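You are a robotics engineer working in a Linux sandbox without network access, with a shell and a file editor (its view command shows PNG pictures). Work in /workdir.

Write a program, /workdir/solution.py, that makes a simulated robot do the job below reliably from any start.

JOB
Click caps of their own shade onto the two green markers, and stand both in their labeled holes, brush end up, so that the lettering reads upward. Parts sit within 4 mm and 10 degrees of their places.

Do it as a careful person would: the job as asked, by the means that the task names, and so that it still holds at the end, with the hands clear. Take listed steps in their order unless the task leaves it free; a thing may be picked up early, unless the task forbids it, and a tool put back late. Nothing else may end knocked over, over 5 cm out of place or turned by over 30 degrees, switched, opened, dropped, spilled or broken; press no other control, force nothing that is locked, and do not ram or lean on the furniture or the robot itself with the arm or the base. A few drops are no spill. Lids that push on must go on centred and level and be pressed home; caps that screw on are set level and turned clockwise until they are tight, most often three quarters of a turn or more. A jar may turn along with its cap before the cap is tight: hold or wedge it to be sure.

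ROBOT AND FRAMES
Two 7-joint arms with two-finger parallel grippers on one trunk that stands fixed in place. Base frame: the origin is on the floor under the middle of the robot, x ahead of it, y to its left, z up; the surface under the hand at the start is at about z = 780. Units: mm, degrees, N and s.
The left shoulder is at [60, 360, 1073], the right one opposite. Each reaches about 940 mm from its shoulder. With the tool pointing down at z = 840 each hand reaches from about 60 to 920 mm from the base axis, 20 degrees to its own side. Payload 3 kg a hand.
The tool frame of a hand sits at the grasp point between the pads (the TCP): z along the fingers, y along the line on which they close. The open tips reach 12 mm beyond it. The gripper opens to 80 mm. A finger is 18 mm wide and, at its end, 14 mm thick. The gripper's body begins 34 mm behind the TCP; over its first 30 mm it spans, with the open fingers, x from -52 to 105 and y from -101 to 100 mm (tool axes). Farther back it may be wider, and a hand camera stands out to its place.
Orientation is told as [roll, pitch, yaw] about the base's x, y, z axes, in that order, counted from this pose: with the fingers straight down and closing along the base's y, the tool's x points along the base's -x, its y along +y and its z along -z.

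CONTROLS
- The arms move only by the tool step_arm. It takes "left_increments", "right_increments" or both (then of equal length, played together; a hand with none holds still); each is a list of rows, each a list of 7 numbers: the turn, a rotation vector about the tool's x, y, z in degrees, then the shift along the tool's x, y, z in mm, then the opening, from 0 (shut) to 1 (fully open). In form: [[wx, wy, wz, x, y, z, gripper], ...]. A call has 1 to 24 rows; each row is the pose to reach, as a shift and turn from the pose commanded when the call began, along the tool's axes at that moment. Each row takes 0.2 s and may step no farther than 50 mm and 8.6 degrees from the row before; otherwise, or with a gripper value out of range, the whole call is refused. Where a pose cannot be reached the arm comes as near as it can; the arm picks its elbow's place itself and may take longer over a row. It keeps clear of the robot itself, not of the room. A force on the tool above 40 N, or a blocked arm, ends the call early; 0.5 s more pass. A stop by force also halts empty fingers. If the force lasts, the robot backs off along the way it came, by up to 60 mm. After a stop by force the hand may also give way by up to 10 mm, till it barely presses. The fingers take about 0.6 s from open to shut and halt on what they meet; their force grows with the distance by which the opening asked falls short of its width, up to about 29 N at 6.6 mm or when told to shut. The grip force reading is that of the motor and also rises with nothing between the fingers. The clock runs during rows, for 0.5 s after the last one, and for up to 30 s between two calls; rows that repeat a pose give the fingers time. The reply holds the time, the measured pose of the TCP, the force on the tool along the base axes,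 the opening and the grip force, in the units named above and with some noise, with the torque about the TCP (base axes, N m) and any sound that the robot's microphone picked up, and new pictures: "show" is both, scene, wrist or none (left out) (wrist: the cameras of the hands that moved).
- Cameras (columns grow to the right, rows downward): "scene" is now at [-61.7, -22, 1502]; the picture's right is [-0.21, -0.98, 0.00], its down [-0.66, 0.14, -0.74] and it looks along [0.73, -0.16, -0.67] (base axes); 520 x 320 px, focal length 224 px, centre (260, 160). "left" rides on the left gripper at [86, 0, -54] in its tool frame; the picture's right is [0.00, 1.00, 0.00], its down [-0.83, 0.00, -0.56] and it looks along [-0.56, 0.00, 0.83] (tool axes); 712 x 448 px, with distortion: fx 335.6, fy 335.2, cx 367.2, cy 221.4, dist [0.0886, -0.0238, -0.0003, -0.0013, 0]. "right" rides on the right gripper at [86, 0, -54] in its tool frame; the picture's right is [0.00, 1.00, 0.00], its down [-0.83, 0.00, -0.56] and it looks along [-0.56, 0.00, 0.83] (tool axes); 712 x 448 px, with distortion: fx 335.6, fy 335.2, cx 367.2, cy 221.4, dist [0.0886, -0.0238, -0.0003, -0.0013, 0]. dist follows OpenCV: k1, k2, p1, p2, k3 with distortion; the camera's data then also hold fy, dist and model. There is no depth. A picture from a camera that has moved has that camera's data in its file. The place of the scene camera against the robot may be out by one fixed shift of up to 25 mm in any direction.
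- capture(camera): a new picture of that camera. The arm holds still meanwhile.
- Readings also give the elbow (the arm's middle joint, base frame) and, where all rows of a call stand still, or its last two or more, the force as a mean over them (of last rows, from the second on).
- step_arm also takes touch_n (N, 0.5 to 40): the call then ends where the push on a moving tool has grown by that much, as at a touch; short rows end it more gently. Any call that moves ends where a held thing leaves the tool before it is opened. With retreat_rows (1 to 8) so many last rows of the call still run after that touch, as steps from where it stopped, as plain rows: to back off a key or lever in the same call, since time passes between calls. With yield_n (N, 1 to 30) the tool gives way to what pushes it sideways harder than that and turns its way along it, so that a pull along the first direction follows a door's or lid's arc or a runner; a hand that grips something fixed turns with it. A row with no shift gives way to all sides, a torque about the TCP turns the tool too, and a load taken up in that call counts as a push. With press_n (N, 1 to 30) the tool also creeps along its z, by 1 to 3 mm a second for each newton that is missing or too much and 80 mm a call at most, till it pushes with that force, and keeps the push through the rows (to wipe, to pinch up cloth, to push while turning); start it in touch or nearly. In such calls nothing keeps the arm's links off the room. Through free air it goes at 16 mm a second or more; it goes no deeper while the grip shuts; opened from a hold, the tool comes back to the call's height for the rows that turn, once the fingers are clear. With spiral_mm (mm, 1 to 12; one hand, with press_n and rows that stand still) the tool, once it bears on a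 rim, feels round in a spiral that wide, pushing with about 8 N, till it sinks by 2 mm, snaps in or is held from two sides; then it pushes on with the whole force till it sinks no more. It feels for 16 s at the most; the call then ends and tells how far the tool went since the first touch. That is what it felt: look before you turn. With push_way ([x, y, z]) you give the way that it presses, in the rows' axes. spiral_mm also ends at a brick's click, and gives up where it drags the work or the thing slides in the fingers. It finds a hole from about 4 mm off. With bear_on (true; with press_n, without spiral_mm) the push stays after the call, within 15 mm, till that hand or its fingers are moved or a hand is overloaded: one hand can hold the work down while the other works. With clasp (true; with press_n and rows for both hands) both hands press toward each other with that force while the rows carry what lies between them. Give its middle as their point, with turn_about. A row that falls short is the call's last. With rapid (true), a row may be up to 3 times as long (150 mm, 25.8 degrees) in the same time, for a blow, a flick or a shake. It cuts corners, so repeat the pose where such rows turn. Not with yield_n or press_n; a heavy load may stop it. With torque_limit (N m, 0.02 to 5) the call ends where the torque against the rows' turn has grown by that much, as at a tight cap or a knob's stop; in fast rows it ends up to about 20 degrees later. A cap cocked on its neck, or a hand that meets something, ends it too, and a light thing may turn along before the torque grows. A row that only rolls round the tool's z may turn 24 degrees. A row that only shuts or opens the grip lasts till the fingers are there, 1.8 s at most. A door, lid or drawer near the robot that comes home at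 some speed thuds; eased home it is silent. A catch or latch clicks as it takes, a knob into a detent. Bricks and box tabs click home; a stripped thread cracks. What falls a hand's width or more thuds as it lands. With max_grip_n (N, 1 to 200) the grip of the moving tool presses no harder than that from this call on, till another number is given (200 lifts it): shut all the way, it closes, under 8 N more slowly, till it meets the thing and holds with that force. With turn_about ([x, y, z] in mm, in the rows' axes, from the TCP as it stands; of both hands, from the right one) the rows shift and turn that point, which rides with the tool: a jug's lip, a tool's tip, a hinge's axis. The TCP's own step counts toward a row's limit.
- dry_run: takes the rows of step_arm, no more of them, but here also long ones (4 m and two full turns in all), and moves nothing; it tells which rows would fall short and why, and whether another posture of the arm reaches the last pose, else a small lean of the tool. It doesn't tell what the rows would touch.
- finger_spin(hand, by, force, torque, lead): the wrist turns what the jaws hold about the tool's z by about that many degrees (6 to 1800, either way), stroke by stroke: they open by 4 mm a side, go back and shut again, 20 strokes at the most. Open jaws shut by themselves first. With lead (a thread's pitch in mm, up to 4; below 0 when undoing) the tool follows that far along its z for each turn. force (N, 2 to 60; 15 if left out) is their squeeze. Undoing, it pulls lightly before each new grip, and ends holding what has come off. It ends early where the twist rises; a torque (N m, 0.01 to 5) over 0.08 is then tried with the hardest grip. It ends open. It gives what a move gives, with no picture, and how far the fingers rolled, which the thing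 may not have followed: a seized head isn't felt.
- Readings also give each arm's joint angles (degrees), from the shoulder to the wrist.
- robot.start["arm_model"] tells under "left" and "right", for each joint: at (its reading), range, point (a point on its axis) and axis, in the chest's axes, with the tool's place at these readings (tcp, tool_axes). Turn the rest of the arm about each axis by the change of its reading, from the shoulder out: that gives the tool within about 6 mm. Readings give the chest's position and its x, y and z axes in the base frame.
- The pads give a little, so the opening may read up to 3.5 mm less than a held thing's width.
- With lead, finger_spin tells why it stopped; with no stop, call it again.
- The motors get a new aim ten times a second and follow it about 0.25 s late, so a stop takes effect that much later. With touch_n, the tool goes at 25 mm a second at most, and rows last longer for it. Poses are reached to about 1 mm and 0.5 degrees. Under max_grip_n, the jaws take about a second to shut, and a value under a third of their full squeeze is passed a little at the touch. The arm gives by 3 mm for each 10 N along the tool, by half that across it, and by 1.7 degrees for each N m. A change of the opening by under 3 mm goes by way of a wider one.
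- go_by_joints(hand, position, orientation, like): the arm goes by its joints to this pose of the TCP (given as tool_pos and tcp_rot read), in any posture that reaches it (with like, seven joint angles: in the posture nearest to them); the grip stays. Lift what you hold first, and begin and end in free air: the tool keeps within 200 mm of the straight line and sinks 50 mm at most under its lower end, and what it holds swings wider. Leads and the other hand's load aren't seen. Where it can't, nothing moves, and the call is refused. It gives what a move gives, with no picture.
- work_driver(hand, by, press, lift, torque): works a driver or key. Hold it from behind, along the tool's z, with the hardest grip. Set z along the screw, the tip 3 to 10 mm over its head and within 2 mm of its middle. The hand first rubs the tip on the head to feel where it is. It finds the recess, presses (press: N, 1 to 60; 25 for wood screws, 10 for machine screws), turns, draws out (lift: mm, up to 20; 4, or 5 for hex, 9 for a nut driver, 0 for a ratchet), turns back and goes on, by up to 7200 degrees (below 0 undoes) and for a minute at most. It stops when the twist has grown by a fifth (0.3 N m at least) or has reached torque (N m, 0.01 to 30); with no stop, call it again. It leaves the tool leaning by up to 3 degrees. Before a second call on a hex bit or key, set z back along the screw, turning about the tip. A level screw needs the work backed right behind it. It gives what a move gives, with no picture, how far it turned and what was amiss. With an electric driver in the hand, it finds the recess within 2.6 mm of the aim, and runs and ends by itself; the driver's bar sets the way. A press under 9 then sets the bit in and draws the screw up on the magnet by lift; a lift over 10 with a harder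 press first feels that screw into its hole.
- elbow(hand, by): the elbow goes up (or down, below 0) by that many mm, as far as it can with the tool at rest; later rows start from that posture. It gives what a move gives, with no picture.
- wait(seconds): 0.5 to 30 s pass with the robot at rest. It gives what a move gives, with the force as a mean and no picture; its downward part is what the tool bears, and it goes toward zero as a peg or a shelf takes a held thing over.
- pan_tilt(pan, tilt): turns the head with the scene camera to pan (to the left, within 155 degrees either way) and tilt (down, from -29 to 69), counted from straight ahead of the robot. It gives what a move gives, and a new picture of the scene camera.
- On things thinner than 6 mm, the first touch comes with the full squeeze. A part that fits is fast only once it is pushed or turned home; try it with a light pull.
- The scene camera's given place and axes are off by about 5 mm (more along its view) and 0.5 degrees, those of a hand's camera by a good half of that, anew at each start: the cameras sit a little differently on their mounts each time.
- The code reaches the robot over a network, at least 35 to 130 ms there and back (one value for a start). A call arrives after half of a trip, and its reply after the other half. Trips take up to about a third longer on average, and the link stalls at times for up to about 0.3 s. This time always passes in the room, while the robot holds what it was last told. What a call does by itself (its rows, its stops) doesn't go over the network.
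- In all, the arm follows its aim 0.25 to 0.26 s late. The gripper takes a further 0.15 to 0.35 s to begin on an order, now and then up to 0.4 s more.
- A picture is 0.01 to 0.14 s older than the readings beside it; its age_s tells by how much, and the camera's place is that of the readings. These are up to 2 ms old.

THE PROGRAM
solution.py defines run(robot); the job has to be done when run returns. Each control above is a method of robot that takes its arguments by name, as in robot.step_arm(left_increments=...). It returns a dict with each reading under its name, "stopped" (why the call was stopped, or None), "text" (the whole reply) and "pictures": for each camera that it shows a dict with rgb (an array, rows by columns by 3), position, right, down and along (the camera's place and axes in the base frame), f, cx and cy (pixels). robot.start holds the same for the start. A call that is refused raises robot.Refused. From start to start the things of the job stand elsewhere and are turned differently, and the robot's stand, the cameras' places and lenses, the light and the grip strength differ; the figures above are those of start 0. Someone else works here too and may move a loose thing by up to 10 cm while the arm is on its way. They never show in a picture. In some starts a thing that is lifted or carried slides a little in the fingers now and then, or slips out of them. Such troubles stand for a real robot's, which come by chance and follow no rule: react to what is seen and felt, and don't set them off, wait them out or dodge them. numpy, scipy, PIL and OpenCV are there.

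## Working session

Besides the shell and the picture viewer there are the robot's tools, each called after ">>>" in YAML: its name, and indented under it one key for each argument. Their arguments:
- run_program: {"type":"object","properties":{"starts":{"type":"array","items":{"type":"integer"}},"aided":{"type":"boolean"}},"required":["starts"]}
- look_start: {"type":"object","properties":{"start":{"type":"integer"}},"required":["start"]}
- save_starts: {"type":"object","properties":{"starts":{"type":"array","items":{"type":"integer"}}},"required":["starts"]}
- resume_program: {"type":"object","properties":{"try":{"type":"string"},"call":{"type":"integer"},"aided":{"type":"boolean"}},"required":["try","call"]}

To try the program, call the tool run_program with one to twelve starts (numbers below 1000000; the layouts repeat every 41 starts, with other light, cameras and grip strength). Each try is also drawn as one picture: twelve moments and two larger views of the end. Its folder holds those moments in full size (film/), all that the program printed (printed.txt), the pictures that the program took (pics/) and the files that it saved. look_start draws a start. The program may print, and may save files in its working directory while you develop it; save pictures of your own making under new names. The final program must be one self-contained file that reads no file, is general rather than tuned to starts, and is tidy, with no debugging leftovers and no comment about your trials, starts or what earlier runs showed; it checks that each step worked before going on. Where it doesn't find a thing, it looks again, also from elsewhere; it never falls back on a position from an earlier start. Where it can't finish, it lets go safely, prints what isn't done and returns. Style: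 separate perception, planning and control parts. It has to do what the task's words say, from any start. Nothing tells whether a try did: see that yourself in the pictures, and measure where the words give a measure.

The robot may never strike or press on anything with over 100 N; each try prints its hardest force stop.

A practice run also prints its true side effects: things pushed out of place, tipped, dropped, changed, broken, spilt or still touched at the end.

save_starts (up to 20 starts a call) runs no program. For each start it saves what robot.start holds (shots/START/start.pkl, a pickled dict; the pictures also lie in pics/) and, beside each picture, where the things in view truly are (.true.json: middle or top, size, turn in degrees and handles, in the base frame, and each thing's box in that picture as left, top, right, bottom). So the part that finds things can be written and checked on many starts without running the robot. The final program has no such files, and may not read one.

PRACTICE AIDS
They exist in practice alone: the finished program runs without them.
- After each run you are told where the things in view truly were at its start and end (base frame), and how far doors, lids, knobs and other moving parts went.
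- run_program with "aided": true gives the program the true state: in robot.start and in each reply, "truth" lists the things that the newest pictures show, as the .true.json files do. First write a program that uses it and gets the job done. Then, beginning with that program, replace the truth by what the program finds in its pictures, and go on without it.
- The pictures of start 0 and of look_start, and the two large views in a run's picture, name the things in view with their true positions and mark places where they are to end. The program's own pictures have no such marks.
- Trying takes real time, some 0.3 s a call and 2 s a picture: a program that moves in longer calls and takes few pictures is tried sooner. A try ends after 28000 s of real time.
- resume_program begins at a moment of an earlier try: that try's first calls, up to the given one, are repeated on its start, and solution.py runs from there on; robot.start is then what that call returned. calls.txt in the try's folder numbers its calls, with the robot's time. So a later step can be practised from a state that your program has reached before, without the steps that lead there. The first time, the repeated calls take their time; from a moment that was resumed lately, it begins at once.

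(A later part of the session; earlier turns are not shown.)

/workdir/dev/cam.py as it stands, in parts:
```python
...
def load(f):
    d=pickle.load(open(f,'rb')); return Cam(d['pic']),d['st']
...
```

```bash
cd /workdir; ls; ls src dev runs; cat src/a_geometry.py; cat src/b1_camera.py
```

```text
ba.pkl
ba.py
cal.pkl
crop.py
dev
fing.py
m1.py
m2.py
m3.py
m4.py
m5.py
mont.py
pics
rows0.pkl
rows20.pkl
runs
shots
solution.py
src
start0
t_cal.py
t_det.py
t_fit.py
t_sum.py
tab.py
v
dev:
base.py
cam.py
e1.py
e2.py
e3.py
e4.py
e5.py
e6.py
kin.py
load.py
util.py
viz.py

runs:
002_start1
004_start1
005_start1
006_start1
007_start1
008_start1
009_start3
009_start6
009_start7

src:
a_geometry.py
b1_camera.py
b2_fit.py
b3_detect.py
"""Cap the two green markers and stand them, brush end up, in their labeled holes.

One hand holds a marker while the other clicks on caps of its shade. Each capped marker is
laid on bare table; then they are taken up again near the brush end and lowered into the stand.
Units are mm, degrees and N. Poses are 4 x 4 matrices, in the base frame unless said otherwise.
"""
import itertools
import warnings
from dataclasses import dataclass, field
from functools import cached_property

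import cv2
import numpy as np
from scipy.ndimage import gaussian_filter1d, map_coordinates
from scipy.spatial.transform import Rotation

HANDS = ("left", "right")
OTHER = {"left": "right", "right": "left"}
SIDE = {"left": 1, "right": -1}
UP = np.array([0.0, 0.0, 1.0])
TOOL_DOWN = np.diag([-1.0, 1.0, -1.0])
TABLE_Z = 780.0
WORK_RADIUS = 1050.0

# A part's x runs along it: toward a cap's mouth, toward a marker's brush end.
BARREL_HALF, BARREL_RADIUS = 44.0, 6.5
CAP_HALF, CAP_RADIUS = 17.5, 6.75
NECK_END = 62.5
NIB_END = {1: 72.0, -1: 69.0}
CAPPED_HALF = BARREL_HALF + 2 * CAP_HALF
PALE = 0.44  # blue over green, midway between the two shades of cap

# The stand's origin is the middle of its top; x runs along the row of holes, y toward the labels.
STAND_HALF, STAND_HEIGHT = (40.0, 26.0), 46.0
HOLE_PITCH, HOLE_HALF, HOLE_DEPTH = 20.0, 10.0, 40.0


# ---------------------------------------------------------------- geometry

def unit(v):
    v = np.asarray(v, float)
    return v / np.linalg.norm(v, axis=-1, keepdims=True)


def pose(position=(0, 0, 0), rotation=np.eye(3)):
    T = np.eye(4)
    T[:3, :3], T[:3, 3] = rotation, position
    return T


def shift(x=0.0, y=0.0, z=0.0):
    return pose((x, y, z))


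def turn(x=0.0, y=0.0, z=0.0):
    """Rotation given as a rotation vector in degrees."""
    return pose(rotation=cv2.Rodrigues(np.radians(np.array([x, y, z], float)))[0])


def frame(position, x, z):
    """Pose with the given x axis and its z axis as near to z as that allows."""
    x = unit(x)
    y = unit(np.cross(z, x))
    return pose(position, np.c_[x, y, np.cross(x, y)])


def inverse(T):
    return pose(-T[:3, :3].T @ T[:3, 3], T[:3, :3].T)


def carry(T, points):
    return np.asarray(points, float) @ T[:3, :3].T + T[:3, 3]


def rotation_vector(R):
    return np.degrees(Rotation.from_matrix(R).as_rotvec())


def gap(A, B):
    """Distance and angle between two poses."""
    return (np.linalg.norm(A[:3, 3] - B[:3, 3]),
            np.linalg.norm(rotation_vector(A[:3, :3].T @ B[:3, :3])))


def tool_pose(position, angles):
    return pose(position, Rotation.from_euler("xyz", angles, degrees=True).as_matrix() @ TOOL_DOWN)


def tool_angles(T):
    with warnings.catch_warnings():
        warnings.simplefilter("ignore")
        return Rotation.from_matrix(T[:3, :3] @ TOOL_DOWN).as_euler("xyz", degrees=True)


# ---------------------------------------------------------------- perception: cameras

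# A finger as two frusta, each section given as z, half width, inner and outer y beyond the opening.
FINGER_SECTIONS = (((11, 9, 0, 14), (-6, 9, 0, 16)), ((-6, 9, 8, 17), (-36, 11, 12, 28)))


class View:
    """One picture, with its camera's pose and the colour maps that the parts show up in."""

    def __init__(self, picture, camera, gain=(1, 1, 1), tool=None, opening=0.0):
        self.rgb = np.asarray(picture["rgb"], np.float32) * np.asarray(gain, np.float32)
        self.camera, self.tool, self.opening = camera, tool, opening
        self.f = picture["f"]
        self.matrix = np.array([[self.f, 0, picture["cx"]],
                                [0, picture.get("fy", self.f), picture["cy"]], [0, 0, 1]], float)
        self.dist = np.array(picture.get("dist", np.zeros(5)), float)

    def project(self, points):
        q = (np.asarray(points, float) - self.camera[:3, 3]) @ self.camera[:3, :3]
        depth = np.maximum(q[..., 2], 1.0)
        x, y = q[..., 0] / depth, q[..., 1] / depth
        k1, k2, p1, p2, k3 = self.dist
        r = np.minimum(x * x + y * y, 2.0)
        radial = 1 + r * (k1 + r * (k2 + r * k3))
        u = x * radial + 2 * p1 * x * y + p2 * (r + 2 * x * x)
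        v = y * radial + 2 * p2 * x * y + p1 * (r + 2 * y * y)
        return np.stack([u, v], -1) * self.matrix[[0, 1], [0, 1]] + self.matrix[:2, 2]

    def on_plane(self, pixels, z):
        flat = cv2.undistortPoints(np.asarray(pixels, float).reshape(-1, 1, 2), self.matrix, self.dist)
        rays = np.c_[flat.reshape(-1, 2), np.ones(len(flat))] @ self.camera[:3, :3].T
        eye = self.camera[:3, 3]
        return eye + rays * ((z - eye[2]) / np.minimum(rays[:, 2], -1e-3))[:, None]

    def scale(self, point):
        """Pixels per mm at a point."""
        return self.f / max((point - self.camera[:3, 3]) @ self.camera[:3, 2], 20.0)

    def inside(self, pixels, margin=4):
        size = np.array(self.rgb.shape[1::-1])
        return np.all((pixels >= margin) & (pixels <= size - 1 - margin), axis=-1)

    @cached_property
    def chroma(self):
        """Linear measures of greenness (caps, nibs) and blueness (barrels), for exact edges."""
        r, g, b = self.rgb.transpose(2, 0, 1)
        return {"green": g - (r + b) / 2, "teal": (g + b) / 2 - r}

    @cached_property
    def likeness(self):
        """From 0 to 1, how much each pixel looks like a cap or nib, and like a barrel."""
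        r, g, b = cv2.GaussianBlur(self.rgb, (0, 0), 0.6).transpose(2, 0, 1)
        cool = (g + b) / 2
        return {"green": ramp((g - (r + b) / 2) / (g + 15), 0.08, 0.2) * ramp((g - r) / (g + 15), -0.02, 0.05)
                * ramp((r - b) / (g + 15), -0.08, 0.02),
                "teal": ramp((cool - r) / (cool + 15), 0.08, 0.22) * ramp(cool, 190, 150)
                * ramp((b - r) / (cool + 15), 0.05, 0.15) * ramp((g - r) / (cool + 15), 0.02, 0.1)}

    @cached_property
    def fingers(self):
        """The pixels that the hand's own fingers cover."""
        mask = np.zeros(self.rgb.shape[:2], np.uint8)
        for s, (low, high) in itertools.product((-1, 1), FINGER_SECTIONS):
            corners = [[x * half, s * (self.opening / 2 + y), z]
                       for z, half, *ys in (low, high) for x in (-1, 1) for y in ys]
            hull = cv2.convexHull(self.project(carry(self.tool, corners)).astype(np.int32))
            cv2.fillConvexPoly(mask, hull, 1)
        return cv2.dilate(mask, np.ones((5, 5), np.uint8))


def ramp(values, zero, one):
    return np.clip((values - zero) / (one - zero), 0, 1)


def sample(image, pixels):
    return map_coordinates(image, [pixels[..., 1], pixels[..., 0]], order=1, mode="nearest")


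def find_edges(image, pixels, normals, reach):
    """Along each normal, the offset of the steepest fall within reach, and its height."""
    offsets = np.arange(-reach - 3, reach + 3.01, 0.5)
    profile = sample(image, pixels[:, None] + offsets[:, None] * normals[:, None])
    fall = -gaussian_filter1d(profile, 1.6, axis=1, order=1)
    near = np.exp(-0.5 * (offsets / (1.3 * reach)) ** 2) * (np.abs(offsets) <= reach)
    k = np.clip(np.argmax(fall * near, axis=1), 1, len(offsets) - 2)
    a, b, c = (fall[np.arange(len(k)), k + i] for i in (-1, 0, 1))
    peak = np.clip(0.5 * (a - c) / np.minimum(a - 2 * b + c, -1e-9), -1, 1)
    return offsets[k] + 0.5 * peak, np.maximum(b, 0)


def robust_step(residual, params, sigma, weight, width):
    """One Gauss-Newton step with outliers damped; the params' prior is 0 +- sigma."""
    r = residual(params)
    J = np.stack([residual(params + 0.01 * e) - r for e in np.eye(len(params))], 1) / 0.01
    w = weight / (1 + (r / width) ** 2)
    prior = width ** 2 / np.asarray(sigma, float) ** 2
    return params - np.linalg.solve(J.T @ (J * w[:, None]) + np.diag(prior), J.T @ (w * r) + prior * params)


def pad_edges(opening):
    """Points on the edges of the dark finger pads (tool frame), with tangents and outward normals."""
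    edges = []
    for s in (-1, 1):
        y = opening / 2
        edges += [([8.65, s * (y + 9.42 - 0.012 * z), z], [0, 0, 1], [0, s, 0]) for z in np.linspace(-3, 7, 10)]
        edges += [([x, s * (y + 8.05), -5.8], [1, 0, 0], [0, s, 0]) for x in np.linspace(-6, 6, 8)]
        edges += [([8.65, s * (y + d), 9.5], [0, 1, 0], [0, 0, 1]) for d in np.linspace(2.5, 7, 6)]
        edges += [([-8.0, s * (y + d), -5.8], [0, 1, 0], [-1, 0, 0]) for d in np.linspace(1.5, 6, 6)]
    return np.array(edges, float).transpose(1, 0, 2)


def calibrate(picture, tool, opening):
    """A hand camera's true pose in the tool frame and its white balance, from the open fingers.

    Also returns the share of the pads' outline that was found.
    """
    given = inverse(tool) @ pose(picture["position"], np.c_[picture["right"], picture["down"], picture["along"]])
    given[:3, :3] = Rotation.from_matrix(given[:3, :3]).as_matrix()
    view = View(picture, given)
    grey = view.rgb.mean(2)
    points, tangents, outward = pad_edges(opening)

    def pixels(params, where=points):
        view.camera = given @ shift(*params[:3]) @ turn(z=params[3])
        return view.project(where)

    zero = np.zeros(4)
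    normals = unit((pixels(zero, points + 0.1 * tangents) - pixels(zero))[:, ::-1] * [1, -1])
    normals *= np.sign(((pixels(zero, points + 0.1 * outward) - pixels(zero)) * normals).sum(1))[:, None]
    dark = -np.log(cv2.GaussianBlur(grey, (0, 0), 1.5) + 15)

    across = np.arange(-8, 8.1, 1.0)
    shifts = np.array(list(itertools.product(across, across, np.arange(-15, 15.1, 2.5))))
    at = pixels(zero, points - (shifts @ given[:3, :3].T)[:, None])
    contrast = np.clip(sample(dark, at - 3 * normals) - sample(dark, at + 3 * normals), -0.3, 0.7)
    params = np.r_[shifts[contrast.mean(1).argmax()], 0]
    for reach in (5, 3, 2, 2):
        at = pixels(params)
        offset, height = find_edges(dark if reach > 2 else -grey, at, normals, reach)
        found = at + offset[:, None] * normals
        weight = np.minimum(height / np.median(height), 1)
        for _ in range(3):
            params = robust_step(lambda p: ((pixels(p) - found) * normals).sum(1), params,
                                 (5, 5, 10, 0.5), weight, reach / 4)
    share = np.mean(np.abs(((pixels(params) - found) * normals).sum(1)) < 1)
    flanks = [[x, s * (opening / 2 + 7.8 - 0.12 * z), z] for s in (-1, 1) for x in (-3, 0, 3) for z in (-11, -14, -17)]
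    white = np.array([np.median(sample(view.rgb[..., c], view.project(flanks))) for c in range(3)])
    return view.camera, white.mean() / white, share
```

```bash
cd /workdir; cat src/b2_fit.py; cat src/b3_detect.py
```

```text
# ---------------------------------------------------------------- perception: fitting outlines

def square(x, radius, chamfer):
    a, b = radius, radius - chamfer
    return [[x, y, z] for y, z in ((a, -b), (a, b), (b, a), (-b, a), (-a, b), (-a, -b), (-b, -a), (b, -a))]


def disc(x, radius):
    return [[x, radius * np.cos(t), radius * np.sin(t)] for t in np.arange(12) * np.pi / 6]


def cap_corners(mouth, way):
    """A cap with its mouth at x = mouth and its closed end further along way."""
    back = mouth + way * 2 * CAP_HALF
    return np.array(square(mouth, CAP_RADIUS, 2.4) + square(back - way * 1.2, CAP_RADIUS, 2.4)
                    + square(back, CAP_RADIUS - 1.0, 2.0))


def cap_shape():
    """A shape is a list of convex pieces, each a colour and its corners."""
    return [("green", cap_corners(CAP_HALF, -1))]


def marker_shape(capped=(), nibs=True):
    pieces = [("teal", np.array(square(-BARREL_HALF, BARREL_RADIUS, 1.5) + square(BARREL_HALF, BARREL_RADIUS, 1.5)))]
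    for end in (1, -1):
        if end in capped:
            pieces.append(("green", cap_corners(end * BARREL_HALF, end)))
            continue
        pieces.append(("teal", np.array(disc(end * BARREL_HALF, 4.9) + disc(end * 55.5, 4.9)
                                        + disc(end * 60.0, 3.2) + disc(end * NECK_END, 2.4))))
        if nibs:
            tip = NIB_END[end]
            pieces.append(("green", np.array(disc(end * NECK_END, 1.9) + disc(end * (tip - 3), 1.2)
                                             + disc(end * tip, 0.3))))
    return pieces


def within(hull, pixels):
    sides = np.roll(hull, -1, 0) - hull
    offsets = pixels[:, None] - hull
    return np.all(sides[:, 0] * offsets[..., 1] - sides[:, 1] * offsets[..., 0] >= 0, axis=1)


def outline(shape, T, view, hidden=None):
    """Points on the visible outline of a shape (in its own frame), their pixels, normals and colours."""
    hulls, lines = [], []
    for k, (colour, corners) in enumerate(shape):
        pixels = view.project(carry(T, corners))
        order = cv2.convexHull(pixels.astype(np.float32), returnPoints=False)[:, 0]
        hulls.append(pixels[order])
        lines += [(k, corners[a], corners[b]) for a, b in zip(order, np.roll(order, -1))]
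    eye = carry(inverse(T), view.camera[:3, 3])
    for k, (colour, corners) in enumerate(shape):
        if k and colour == "green" and abs(corners[0, 0]) == BARREL_HALF:
            for a, b in zip(corners[:8], np.roll(corners[:8], -1, 0)):
                if unit((a + b) * [0, 1, 1]) @ unit(eye - a) > 0.3:
                    lines.append((-k, *((a, b) if a[0] < 0 else (b, a))))
    starts, ends = (np.array([line[i] for line in lines]) for i in (1, 2))
    counts = np.round(np.linalg.norm(ends - starts, axis=1) / 1.2).astype(int)
    line = np.repeat(np.arange(len(lines)), counts)
    share = np.concatenate([(np.arange(n) + 0.5) / max(n, 1) for n in counts])
    along = (ends - starts)[line]
    points = starts[line] + share[:, None] * along
    piece = np.array([k for k, _, _ in lines])[line]
    pixels = view.project(carry(T, points))
    tangents = view.project(carry(T, points + 0.1 * unit(along))) - pixels
    normals = unit(tangents[:, ::-1] * [1, -1] + 1e-9)
    keep = view.inside(pixels)
    for k, hull in enumerate(hulls):
        keep &= (piece < 0) | (piece == k) | ~within(hull, pixels + normals)
    if hidden is not None:
        keep &= sample(hidden, pixels) == 0
    colours = np.array([colour for colour, _ in shape])[np.abs(piece)]
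    return points[keep], pixels[keep], normals[keep], colours[keep]


def outline_score(shape, T, sights):
    """From -1 to 1: how well the shape's colours fill its outline and end there."""
    scores = []
    for view, hidden in sights:
        _, pixels, normals, colours = outline(shape, T, view, hidden)
        step = max(1.5, 0.7 * view.scale(T[:3, 3])) * normals
        for colour, image in view.likeness.items():
            on = colours == colour
            scores += list(sample(image, (pixels - step)[on]) - sample(image, (pixels + step)[on]))
    return np.sum(scores) / max(len(scores), 40)


def fit_shape(shape, place, sigma, sights, reaches=(5, 3, 2, 1, 1), params=None):
    """Moves a shape, whose pose is place(params), until its outline lies on the edges seen.

    sights are pairs of a view and the mask of what is hidden in it; reaches are in mm.
    Returns the params and their score.
    """
    params = np.zeros(len(sigma)) if params is None else np.array(params, float)
    for reach in reaches:
        T, terms = place(params), []
        for view, hidden in sights:
            points, pixels, normals, colours = outline(shape, T, view, hidden)
            span = max(reach * view.scale(T[:3, 3]), 1.5)
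            for colour in set(colours):
                on = colours == colour
                exact = reach < 1
                offset, height = find_edges((view.chroma if exact else view.likeness)[colour],
                                            pixels[on], normals[on], span)
                weight = np.minimum(height / (3.0 if exact else 0.1), 1) ** 2
                terms.append((view, points[on], pixels[on] + offset[:, None] * normals[on], normals[on], weight))
        if not terms:
            break

        def residual(p):
            T = place(p)
            return np.concatenate([((view.project(carry(T, points)) - found) * normals).sum(1)
                                   for view, points, found, normals, _ in terms])

        for _ in range(2):
            params = robust_step(residual, params, sigma, np.concatenate([t[4] for t in terms]), max(span / 2, 0.8))
    return params, outline_score(shape, place(params), sights)


# ---------------------------------------------------------------- perception: finding the parts

@dataclass(eq=False)
class Part:
    """A cap, a marker or the stand, as last seen."""
    kind: str
    pose: np.ndarray
    score: float = 0.0
    paleness: float = 0.0
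    capped: set = field(default_factory=set)
    shade: str = ""
    directed: bool = False

    @property
    def shape(self):
        return {"cap": cap_shape, "stand": stand_shape}.get(self.kind, lambda: marker_shape(self.capped))()

    @property
    def position(self):
        return self.pose[:3, 3]

    @property
    def upright(self):
        return abs(self.pose[2, 0]) > 0.8

    def flip(self):
        self.pose = self.pose @ turn(z=180)
        self.capped = {-end for end in self.capped}


def stand_shape():
    """The two green labels on the stand's top."""
    return [("green", np.array([[s * HOLE_PITCH + x, y, 0] for x in (-15.3, 15.3) for y in (12.6, 23.4)]))
            for s in (-1, 1)]


def blobs(view, colour, z):
    """Middle, direction, length and width on the plane at height z of each patch of a colour."""
    mask = cv2.morphologyEx((view.likeness[colour] > 0.5).astype(np.uint8), cv2.MORPH_CLOSE, np.ones((3, 3), np.uint8))
    for contour in cv2.findContours(mask, cv2.RETR_EXTERNAL, cv2.CHAIN_APPROX_NONE)[0]:
        if len(contour) >= 12:
            points = view.on_plane(contour[:, 0], z)[:, :2].astype(np.float32)
            middle, (a, b), angle = cv2.minAreaRect(points)
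            if np.hypot(*middle) < WORK_RADIUS:
                yield np.r_[middle, z], angle + (90 if b > a else 0), max(a, b), min(a, b)


def fit_resting(part, views, reaches=(5, 3, 2, 1), height=3.0):
    """Refines the pose of a part that rests on something: its place, its heading and a little its height."""
    start = part.pose

    def place(p):
        return shift(*(start[:3, 3] + p[:3])) @ turn(z=p[3]) @ pose(rotation=start[:3, :3])

    sights = [(view, view.fingers) for view in views]
    params, part.score = fit_shape(part.shape, place, (20, 20, height, 20), sights, reaches)
    part.pose = place(params)
    return part


def in_sight(part, view):
    """The share of a part that is in the picture and not behind the fingers."""
    pixels = view.project(carry(part.pose, np.vstack([corners for _, corners in part.shape])))
    return np.mean(view.inside(pixels) & (sample(view.fingers, pixels) == 0))


def colours_at(view, T, points):
    pixels = view.project(carry(T, points))
    return np.stack([sample(view.rgb[..., c], pixels) for c in range(3)], -1)


def paleness(view, shape, T):
    """Blue over green on the green pieces of a shape, leaving out glare: higher for the light shade."""
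    mask = np.zeros(view.rgb.shape[:2], np.uint8)
    for colour, corners in shape:
        if colour == "green":
            cv2.fillConvexPoly(mask, cv2.convexHull(np.round(view.project(carry(T, corners))).astype(np.int32)), 1)
    rgb = view.rgb[(cv2.erode(mask, np.ones((3, 3), np.uint8)) > 0) & (view.likeness["green"] > 0.5)]
    if len(rgb) < 3:
        return PALE
    rgb = rgb[rgb[:, 1] >= np.percentile(rgb[:, 1], 30)]
    return np.percentile(rgb[:, 2] / rgb[:, 1], 30)


def find_markers(view):
    """Markers whose ends each show a green cap or a green nib."""
    found = []
    for middle, angle, length, width in blobs(view, "teal", TABLE_Z + BARREL_RADIUS):
        if not (60 < length < 160 and 7 < width < 32):
            continue
        T = shift(*middle) @ turn(z=angle)
        guesses = [Part("marker", T @ shift(9.0 * sum(capped)), capped=set(capped))
                   for capped in ((), (1,), (-1,), (1, -1))]
        best = max((fit_resting(guess, [view], (8, 5, 3, 2, 1)) for guess in guesses), key=lambda m: m.score)
        tips = [[[end * x, y, 0] for x in range(62, 72) for y in (-1, 0, 1)] for end in (1, -1)]
        green = np.sort(sample(view.likeness["green"], view.project(carry(best.pose, tips))), axis=1)[:, -4]
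        if best.score > 0.45 and green.min() > 0.4 and in_sight(best, view) > 0.95:
            best.paleness = paleness(view, best.shape[:1] + [p for p in best.shape[1:] if not best.capped
                                                             or len(p[1]) == 24], best.pose)
            found.append(best)
    return found


def find_caps(view):
    """Green things with the outline of a lying or standing cap."""
    found = []
    for middle, angle, length, width in blobs(view, "green", TABLE_Z + CAP_RADIUS):
        if not (12 < length < 100 and 8 < width < 55):
            continue
        raised = view.on_plane(view.project(middle), TABLE_Z + CAP_HALF)[0]
        guesses = [shift(*middle) @ turn(z=angle + a) for a in (0, -25, 25, 90)]
        guesses += [shift(*raised) @ turn(z=a) @ turn(y=90) for a in (0, 30, 60)]
        if length > 50:
            guesses += [shift(*(s * (length / 2 - 14) * turn(z=angle)[:3, 0])) @ T for T in guesses for s in (-1, 1)]
        fits = sorted((fit_resting(Part("cap", T), [view], (6, 3, 1.5)) for T in guesses), key=lambda c: -c.score)
        for cap in fits:
            if (cap.score > 0.5 and in_sight(cap, view) > 0.95
                    and all(np.linalg.norm(cap.position - other.position) > 22 for other in found)):
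                cap.paleness = paleness(view, cap.shape, cap.pose)
                found.append(cap)
    return found


def table_picture(view, image, z, middle, half, step):
    """A picture resampled on the level plane at height z, rows along x, and the points of its pixels."""
    x, y = np.meshgrid(*(np.arange(m - h, m + h, step) for m, h in zip(middle, half)), indexing="ij")
    points = np.stack([x, y, np.full_like(x, z)], -1)
    pixels = view.project(points).astype(np.float32)
    seen = view.inside(pixels) & (sample(view.fingers, pixels) == 0)
    return cv2.remap(image, pixels[..., 0], pixels[..., 1], cv2.INTER_LINEAR), seen, points


def find_stand(view):
    """The stand, by its two dark holes beside two green labels; x points to the dark shade's hole if directed."""
    top, step = TABLE_Z + STAND_HEIGHT, 2.0
    middle = view.on_plane([view.matrix[:2, 2]], top)[0]
    light = np.log(cv2.GaussianBlur(view.rgb[..., 0], (0, 0), 1) + 20)
    maps = [table_picture(view, image, top, middle, (350, 350), step) for image in (light, view.likeness["green"])]
    grid = np.stack(np.meshgrid(*[np.arange(-46, 47, step)] * 2, indexing="ij"), -1)
    matches = []
    for angle in range(0, 360, 10):
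        x, y = np.moveaxis(grid @ turn(z=angle)[:2, :2], -1, 0)
        x = np.abs(np.abs(x) - HOLE_PITCH)
        face = (x < 19) & (np.abs(y) < 25)
        hole, label = (x < 7) & (np.abs(y) < 7), (x < 15) & (np.abs(y - 18) < 5)
        wood = face & ~label & ((x > 10) | (np.abs(y) > 10))
        contrasts = [np.minimum(cv2.filter2D(image, -1, np.float32(a / a.sum() - b / b.sum())), limit)
                     for (image, _, _), a, b, limit in zip(maps, (wood, label), (hole, face & ~label), (1.5, 1))]
        match = np.maximum(contrasts[0], 0) * contrasts[1] * maps[0][1]
        matches.append((match.max(), angle, maps[0][2].reshape(-1, 3)[match.argmax()]))
    match, angle, position = max(matches, key=lambda m: m[0])
    stand = fit_resting(Part("stand", shift(*position) @ turn(z=angle)), [view], (4, 2, 1, 0.8), height=0.3)
    if match < 0.25 or stand.score < 0.4 or in_sight(stand, view) < 1:
        return []
    stand.match = match
    reds = [np.percentile(colours_at(view, stand.pose, [[s * HOLE_PITCH + x, y, 0] for x in range(-13, 14)
                                                        for y in (14, 18, 22)])[:, 0], 75) for s in (1, -1)]
    stand.shade = "light" if reds[0] > reds[1] else "dark"
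    return [stand]
```

```bash
cd /workdir; for f in dev/base.py dev/kin.py dev/util.py dev/viz.py dev/load.py t_det.py; do echo "#### $f"; cat $f; done
```

```text
#### dev/base.py
import numpy as np, cv2, pickle, json
from scipy.spatial.transform import Rotation as Rot
R0=np.diag([-1.,1,-1])
def rpy2R(r): return Rot.from_euler('xyz',r,degrees=True).as_matrix()@R0
def R2rpy(R): return Rot.from_matrix(R@R0.T).as_euler('xyz',degrees=True)
def rv(v): return Rot.from_rotvec(np.radians(np.array(v,float))).as_matrix()
def unit(v): v=np.array(v,float); return v/np.linalg.norm(v)
CAM=np.array([86.,0,-54])
class Rig:
    def __init__(s,robot):
        s.r=robot; s.st=dict(robot.start); s.grip={h:(1.0 if s.st[h+'_grip_width']>70 else 0.0) for h in('left','right')}; s.n=0
    def pose(s,h): return np.array(s.st[h+'_tool_pos'],float), rpy2R(s.st[h+'_tcp_rot'])
    def take(s,rep):
        s.st.update(rep); return rep
    def rows(s,h,p,R,grip=None,v=45,w=8,n=None):
        p0,Ra=s.pose(h)
        d=Ra.T@(np.array(p)-p0); r=np.degrees(Rot.from_matrix(Ra.T@R).as_rotvec())
        if n is None: n=int(max(1,np.ceil(np.linalg.norm(d)/v),np.ceil(np.linalg.norm(r)/w)))
        if grip is not None: s.grip[h]=grip
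        return [[*map(float,r*k/n),*map(float,d*k/n),s.grip[h]] for k in range(1,n+1)]
    def go(s,h,p,R=None,grip=None,v=45,w=8,**kw):
        if R is None: R=s.pose(h)[1]
        while True:
            rows=s.rows(h,p,R,grip,v,w)
            rep=s.take(s.r.step_arm(**{h+'_increments':rows[:24]},**kw))
            if rep['stopped']: print('STOP',h,rep['stopped'])
            if len(rows)<=24 or rep['stopped']: return rep
    def hold(s,h,grip,n=3,**kw):
        s.grip[h]=grip
        return s.take(s.r.step_arm(**{h+'_increments':[[0,0,0,0,0,0,grip]]*n},**kw))
    def snap(s,cam,tag=''):
        rep=s.take(s.r.capture(camera=cam)); pic=rep['pictures'][cam]
        s.n+=1
        pickle.dump(dict(pic=pic,st={k:v for k,v in s.st.items() if k!='pictures'}),open(f'snap_{s.n:02d}_{cam}_{tag}.pkl','wb'))
        return pic
    def truth(s):
        t=s.st['truth']
        return {x['name']:x for x in (t['things'] if isinstance(t,dict) else t)}
    def view(s,h,target,dist,yaw=0,pitch=34):
        R=rpy2R([0,pitch,yaw]); along=R@unit([-0.56,0,0.83])
        return np.array(target)-dist*along-R@CAM,R
#### dev/kin.py
import numpy as np
from scipy.spatial.transform import Rotation as Rot
def _rot(a,t):
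    K=np.array([[0,-a[2],a[1]],[a[2],0,-a[0]],[-a[1],a[0],0]])
    return np.eye(3)+np.sin(t)*K+(1-np.cos(t))*K@K
class Kin:
    def __init__(s,st,h):
        m=st['arm_model'][h]; C=np.array(st['chest axes']).T; o=np.array(st['chest position'])
        s.q0=np.array(m['at']); s.lim=np.array(m['range']); s.pt=np.array(m['point'])@C.T+o; s.ax=np.array(m['axis'])@C.T
        s.ax/=np.linalg.norm(s.ax,axis=1)[:,None]
        s.p=C@np.array(m['tcp'])+o; s.R=C@np.array(m['tool_axes']).T
    def fk(s,q):
        R=np.eye(3); t=np.zeros(3); A=[];P=[]
        for a,p,d in zip(s.ax,s.pt,np.radians(np.array(q)-s.q0)):
            A.append(R@a);P.append(R@p+t)
            Q=_rot(a,d); t=t+R@(p-Q@p); R=R@Q
        return R@s.p+t,R@s.R,np.array(A),np.array(P)
    def ik(s,p,R,q,it=60):
        q=np.array(q,float); mid=s.lim.mean(1); half=(s.lim[:,1]-s.lim[:,0])/2
        for i in range(it):
            a,B,A,P=s.fk(q)
            e=np.r_[(p-a)/300,Rot.from_matrix(R@B.T).as_rotvec()]
            J=np.vstack([np.cross(A,a-P).T/300,A.T])
            Ji=J.T@np.linalg.inv(J@J.T+1e-3*np.eye(6))
            u=(q-mid)/half
            d=Ji@e+(np.eye(7)-Ji@J)@(-0.3*u**3)*(i<it-10)
            d*=min(1,0.4/(np.abs(d).max()+1e-9))
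            q=np.clip(q+np.degrees(d),s.lim[:,0]+1,s.lim[:,1]-1)
        a,B,A,P=s.fk(q)
        err=np.linalg.norm(p-a)+5*np.degrees(Rot.from_matrix(R@B.T).magnitude())
        return q,err,np.minimum(q-s.lim[:,0],s.lim[:,1]-q).min(),P[3]
#### dev/util.py
import warnings; warnings.filterwarnings('ignore')
def fr(x,z): x=unit(x);z=unit(z); return np.c_[x,np.cross(z,x),z]
def dirv(a): a=np.radians(a); return np.array([np.cos(a),np.sin(a),0])
def short(g,h,tag=''):
    s=g.st; extra=[l for l in s['text'].split('\n') if not l.startswith(('clock','left','right','chest','head'))]
    print(tag,h,s['clock'],s[h+'_tool_pos'],s[h+'_tcp_rot'],'F',s[h+'_contact_force'],'T',s[h+'_torque'],'w',s[h+'_grip_width'],s[h+'_grasp_force'],s['stopped'],extra)
def jgo(g,h,p,R):
    k=Kin(g.r.start,h); best=None
    for q7 in(-170,-90,0,80):
        q,e,m,el=k.ik(np.array(p,float),R,[10,20,5,120,0,60,q7])
        sc=e-min(m,30)*.1+abs(q[2])*.02
        if best is None or sc<best[0]: best=(sc,q,e)
    print('jgo',h,np.round(best[1]),best[2])
    g.take(g.r.go_by_joints(hand=h,position=list(map(float,p)),orientation=list(map(float,R2rpy(R))),like=list(map(float,best[1]))))
def exact(g,h,p,R,**kw):
    g.go(h,p,R,**kw)
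    for i in range(2):
        a,B=g.pose(h)
        if np.linalg.norm(a-p)>0.4 or np.degrees(Rot.from_matrix(B.T@R).magnitude())>0.3: g.go(h,p,R)
#### dev/viz.py
def draw(view,items,k=2,box=None):
    im=cv2.resize(np.clip(view.rgb,0,255).astype(np.uint8),None,fx=k,fy=k,interpolation=cv2.INTER_CUBIC)
    allp=[]
    for shape,T,hid in items:
        _,px,n,col=outline(shape,T,view,hid); allp+=list(px)
        for u,m,c in zip(px,n,col):
            a=np.round((u+.5)*k-.5).astype(int); cv2.line(im,tuple(a),tuple(np.round(a+m*3).astype(int)),(255,0,0) if c=='green' else (255,255,0),1)
    if box and allp:
        c=(np.min(allp,0)+np.max(allp,0))/2*k; im=cv2.getRectSubPix(im,box,tuple(map(float,c)))
    return im
def save(f,im): cv2.imwrite(f,np.ascontiguousarray(im[...,::-1]))
def tile(ims,cols):
    h=max(i.shape[0] for i in ims); w=max(i.shape[1] for i in ims); M=np.zeros((-(-len(ims)//cols)*h,cols*w,3),np.uint8)
    for k,i in enumerate(ims): r,c=divmod(k,cols); M[r*h:r*h+i.shape[0],c*w:c*w+i.shape[1]]=i
    return M
def label(im,t): cv2.putText(im,t,(3,14),0,.45,(0,0,0),3); cv2.putText(im,t,(3,14),0,.45,(255,255,255),1); return im
#### dev/load.py
import pickle,json,time,glob,sys
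exec(''.join(open(f).read() for f in sorted(glob.glob('src/[abc]*.py'))+['dev/viz.py']))
np.set_printoptions(precision=2,suppress=True,linewidth=200)
cal=pickle.load(open('cal.pkl','rb'))
def truth(s):
    T={}
    for c in ['scene','left','right']:
        for t in json.load(open(f'shots/{s}/pics/000_{c}.true.json'))['things']: T[t['name']]=t
    return T
def startview(s,h):
    st=pickle.load(open(f'shots/{s}/start.pkl','rb'))
    T=tool_pose(st[h+'_tool_pos'],st[h+'_tcp_rot']); M,g=cal[s,h]
    return View(st['pictures'][h],T@M,g,T,st[h+'_grip_width'])
#### t_det.py
exec(open('dev/load.py').read())
rows=[];t0=time.time()
for s in range(int(sys.argv[1]),int(sys.argv[2])):
    T=truth(s)
    for h in HANDS:
        v=startview(s,h); line=f'{s} {h[0]}:'
        P=find_markers(v)+find_caps(v)+find_stand(v)
        for p in P:
            names=[n for n in T if (n.endswith(p.kind) )]
            n=min(names,key=lambda n:np.linalg.norm(np.array(T[n]['centre'])[:2]-p.position[:2])); d=np.linalg.norm(np.array(T[n]['centre'])[:2]-p.position[:2])
            ok=d<(22 if p.kind=='marker' else 9)
            nm=''.join(w[0] for w in n.split()) if ok else 'FALSE '+p.kind
            rel=(p.position-T['wooden marker stand']['centre'])[:2].round()
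            rows.append((s,h,nm,p.score,p.paleness,d,p.upright,len(p.capped),v.scale(p.position),rel,getattr(p,'match',0),p.shade,p.pose[1,0]))
        for n in T:
            if n.endswith(('marker','cap','stand')) and not any(r[:3]==(s,h,''.join(w[0] for w in n.split())) for r in rows):
                c=np.array(T[n]['centre']); u=v.project(c)
                if v.inside(u,50) and u[1]<290: print('miss',s,h,n,u.round(),round(v.scale(c),2))
pickle.dump(rows,open(f'rows{sys.argv[1]}.pkl','wb')); print(time.time()-t0)
```

>>> look_start:
  start: 7

```text
clock: 0.0
left_tool_pos: [539.8, 291.9, 1114.0]
left_tcp_rot: [0.0, 0.0, 0.0]
left_contact_force: [0.7, 0.2, 0.1]
left_torque: [-0.03, 0.02, 0.01]
left_grip_width: 80.3
left_grasp_force: 0.1
left_joint angles: [3.1, -12.6, 4.6, 126.2, 1.1, 66.3, 7.2]
left_elbow: [70.1, 352.5, 1399.1]
right_tool_pos: [566.7, -195.3, 1106.3]
right_tcp_rot: [0.0, 0.0, 0.0]
right_contact_force: [0.6, -0.6, 0.7]
right_torque: [0.02, 0.0, 0.01]
right_grip_width: 79.8
right_grasp_force: 0.1
right_joint angles: [13.0, -4.0, 4.9, 117.9, 0.4, 66.0, 17.7]
right_elbow: [116.7, -340.5, 1395.2]
chest position: [-0.1, 0.0, 1073.0]
chest axes: [[1.0, 0.0, 0.0], [0.0, 1.0, 0.0], [0.0, 0.0, 1.0]]
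head pan, tilt: [-5.3, 47.1]
pictures: runs/010_start7/pics/000_scene.png, runs/010_start7/pics/000_right.png, runs/010_start7/pics/000_left.png
```

```bash
cd /workdir; cat dev/e6.py; ls runs/009_start3 runs/008_start1 runs/007_start1; python3 - <<'E'
import pickle
st=pickle.load(open('shots/0/start.pkl','rb'))
print(st['arm_model'])
print(st['text'])
E
cat shots/0/pics/000_scene.true.json | head -c 2500
```

```text
def run(robot):
    g=Rig(robot); T=g.truth()
    st=np.array(T['wooden marker stand']['centre'])
    for h,sg in(('left',1),('right',-1)):
        tg=np.array([st[0]+30,st[1]-20 if sg>0 else st[1]-370,780])
        for k,(roll,pitch,yaw,d,grip) in enumerate([(0,0,0,260,1),(0,25,0,240,1),(0,-15,0,300,.7),(25,10,0,260,.7),(-25,10,0,260,.4),(0,10,50*sg,260,.4),(0,10,-45*sg,250,.2),(0,10,-90*sg,260,.2),(15,0,-120*sg,260,0),(0,20,-40*sg,200,0),(0,0,0,330,1)]):
            R=rpy2R([roll,pitch,yaw]); p=tg-d*(R@unit([-0.56,0,0.83]))-R@CAM
            g.go(h,p,R,grip=grip); g.hold(h,grip,3); g.snap(h,'cal')
        g.go(h,[450,300*sg,1050],R0)
    jgo(g,'right',[500,-150,1050],fr([-1,0,0],[0,1,0])); 
    jgo(g,'left',[480,150,1020],R0); g.snap('right','side')
runs/007_start1:
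calls.txt
film
film.png
pics
printed.txt
snap_01_left_.pkl
snap_02_right_.pkl
snap_03_left_.pkl
snap_04_right_.pkl
snap_05_left_.pkl
snap_06_right_.pkl
solution.py

runs/008_start1:
calls.txt
film
film.png
pics
printed.txt
solution.py

runs/009_start3:
calls.txt
film
film.png
pics
printed.txt
snap_01_left_cal.pkl
snap_02_left_cal.pkl
snap_03_left_cal.pkl
snap_04_left_cal.pkl
snap_05_left_cal.pkl
snap_06_left_cal.pkl
snap_07_left_cal.pkl
snap_08_left_cal.pkl
snap_09_left_cal.pkl
snap_10_left_cal.pkl
snap_11_left_cal.pkl
snap_12_right_cal.pkl
snap_13_right_cal.pkl
snap_14_right_cal.pkl
snap_15_right_cal.pkl
snap_16_right_cal.pkl
snap_17_right_cal.pkl
snap_18_right_cal.pkl
snap_19_right_cal.pkl
snap_20_right_cal.pkl
snap_21_right_cal.pkl
snap_22_right_cal.pkl
snap_23_right_side.pkl
solution.py
{'left': {'at': [7.7, 2.86, 4.89, 118.94, -0.29, 58.21, 12.74], 'range': [[-164.0, 164.0], [-99.0, 99.0], [-164.0, 164.0], [6.0, 174.0], [-164.0, 164.0], [-33.0, 179.0], [-209.0, 119.0]], 'point': [[60.0, 360.0, 0.0], [60.0, 360.0, 0.0], [75.6, 357.9, 315.6], [156.0, 339.9, 311.5], [516.9, 258.7, 179.4], [516.9, 258.7, 179.4], [602.7, 239.3, 72.4]], 'axis': [[0.0, 0.0, -1.0], [0.1341, 0.991, 0.0], [-0.0494, 0.0067, -0.9988], [0.218, 0.976, -0.0042], [-0.8291, 0.1875, 0.5267], [0.2206, 0.9754, 0.0], [-0.0001, 0.0, 1.0]], 'slides': [False, False, False, False, False, False, False], 'tcp': [602.7, 239.3, -27.6], 'tool_axes': [[-1.0, 0.0, -0.0001], [0.0, 1.0, 0.0], [0.0001, 0.0, -1.0]]}, 'right': {'at': [0.72, -11.31, 4.72, 122.97, 1.0, 68.3, 4.98], 'range': [[-164.0, 164.0], [-99.0, 99.0], [-164.0, 164.0], [6.0, 174.0], [-164.0, 164.0], [-33.0, 179.0], [-209.0, 119.0]], 'point': [[60.0, -360.0, 0.0], [60.0, -360.0, 0.0], [-1.9, -360.8, 309.9], [78.6, -353.0, 326.0], [464.3, -318.0, 260.6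], [464.3, -318.0, 260.6], [552.0, -310.3, 153.6]], 'axis': [[0.0, 0.0, 1.0], [-0.0125, 0.9999, 0.0], [-0.196, -0.0025, 0.9806], [-0.0931, 0.9955, -0.0161], [0.9256, 0.0806, -0.3698], [-0.0867, 0.9962, 0.0], [0.0, 0.0, -1.0]], 'slides': [False, False, False, False, False, False, False], 'tcp': [552.0, -310.3, 53.6], 'tool_axes': [[-1.0, 0.0, 0.0], [0.0, 1.0, 0.0], [0.0, 0.0, -1.0]]}}
clock: 0.0
left_tool_pos: [602.6, 239.4, 1045.5]
left_tcp_rot: [0.0, 0.0, 0.0]
left_contact_force: [0.3, 0.0, -0.7]
left_torque: [-0.01, -0.01, 0.02]
left_grip_width: 80.1
left_grasp_force: 0.0
left_joint angles: [7.7, 2.9, 4.9, 118.9, -0.3, 58.2, 12.7]
left_elbow: [155.8, 337.6, 1382.8]
right_tool_pos: [552.1, -310.1, 1126.6]
right_tcp_rot: [0.0, 0.0, 0.0]
right_contact_force: [-0.3, -0.1, 0.0]
right_torque: [0.01, -0.01, 0.0]
right_grip_width: 80.3
right_grasp_force: 0.0
right_joint angles: [0.7, -11.3, 4.7, 123.0, 1.0, 68.3, 5.0]
right_elbow: [76.1, -354.1, 1397.4]
chest position: [0.0, -0.1, 1072.8]
chest axes: [[1.0, 0.0, 0.0], [0.0, 1.0, 0.0], [0.0, 0.0, 1.0]]
head pan, tilt: [-12.1, 42.1]
{"time_s": 0.0, "things": [{"name": "light green marker", "centre": [706.0, -343.0, 790.0], "size": [13.0, 13.0, 118.0], "yaw": 162.0, "tilt": 90, "foot_top_z": [783.0, 797.0], "box": [283, 153, 307, 157]}, {"name": "dark green marker", "centre": [803.0, -15.0, 786.0], "size": [13.0, 13.0, 118.0], "yaw": -123.0, "tilt": 90, "foot_top_z": [780.0, 793.0], "box": [218, 145, 230, 160]}, {"name": "light green brush tip cap", "centre": [781.0, -74.0, 787.0], "size": [14.0, 13.0, 35.0], "yaw": 50.0, "tilt": 90, "foot_top_z": [780.0, 793.0]}, {"name": "light green fine tip cap", "centre": [774.0, 122.0, 787.0], "size": [14.0, 13.0, 35.0], "yaw": 66.0, "tilt": 90, "foot_top_z": [780.0, 793.0]}, {"name": "dark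 green brush tip cap", "centre": [676.0, -4.0, 797.0], "size": [14.0, 13.0, 35.0], "yaw": -87.0, "tilt": 0, "foot_top_z": [780.0, 815.0]}, {"name": "spray button", "centre": [730.0, 375.0, 892.0], "moves": "slides", "axis": [0.0, 0.0, -1.0], "now": -0.0, "shut_open": [0.0, 6.0]}, {"name": "stamp scrubber", "centre": [725.0, 240.0, 786.0], "size": [130.0, 90.0, 12.0], "yaw": -88.0, "tilt": 0, "foot_top_z": [780.0, 792.0], "box": [153, 161, 185, 180]}, {"name": "stamp cleaner spray", "centre": [730.0, 375.0, 830.0], "size": [34.0, 34.0, 100.0], "yaw": -90.0, "tilt": 0, "foot_top_z": [780.0, 880.0], "box": [127, 156, 142, 177]}, {"name": "wooden marker stand", "centre": [710.0, 112.0, 803.0], "size": [80.0, 52.0, 46.0], "yaw": -90.0, "tilt": 0, "foot_top_z": [780.0, 826.0], "box": [188, 157, 208, 175]}, {"name": "flower stamp", "centre": [850.0, 225.0, 789.0], "size": [45.0, 45.0, 19.0], "yaw": -100.0, "tilt": 0, "foot_top_z": [780.0, 799.0], "box": [169, 148, 181, 156]}, {"name": "star stamp", "centre": [845.0, 305.0, 789.0], "size": [38.0, 38.0, 19.0], "yaw": -70.0, "tilt": 0, "foot_top_z": [780.0, 799.0], "box": [152, 150, 163, 159]}, {"name": "dark green fine tip cap", "centre": [739.0, 26.0, 787.0], "size": [14.0, 13.0, 35.0], "yaw": 57.0, "tilt": 90, "foot_top_z": [780.0, 794.0]}, {"name": "thanks stamp", "centre": [845.0, 135.0, 789.0], "size": [60.0, 35.0, 19.0], "yaw": -82.0, "tilt": 0, "foot_top_z": [780.0, 799.0], "box": [187, 146, 200, 154]}, {"name": "grid paper pad", "centre": [719.0, -254.0, 782.0], "size": [188.0, 189.0, 4.0], "yaw": -88.0, "tilt": 0, "foot_top_z": [780.0, 784.0], "box": [253, 143, 302, 174]}, {"name": "turtle card strip", "centre": [712.0, -221.0, 784.0], "corners": [[803.0, -281.0, 784.0], [671.0, -119.0, 784.0], [620.0, -161.0, 
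```

View /workdir/runs/010_start7/pics/000_left.png

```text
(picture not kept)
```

View /workdir/runs/010_start7/pics/000_scene.png

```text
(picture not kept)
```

```bash
cd /workdir; python3 - <<'E'
import pickle,cv2,numpy as np
ims=[]
for f in ['01_left','02_left','07_left','12_right','17_right','23_right']:
    import glob
    d=pickle.load(open(glob.glob(f'runs/009_start7/snap_{f}*')[0],'rb'))
    ims.append(np.array(d['pic']['rgb'])[...,::-1])
M=np.vstack([np.hstack(ims[i:i+2]) for i in (0,2,4)])
cv2.imwrite('v/m.png',M)
E
```

```text
(no output)
```

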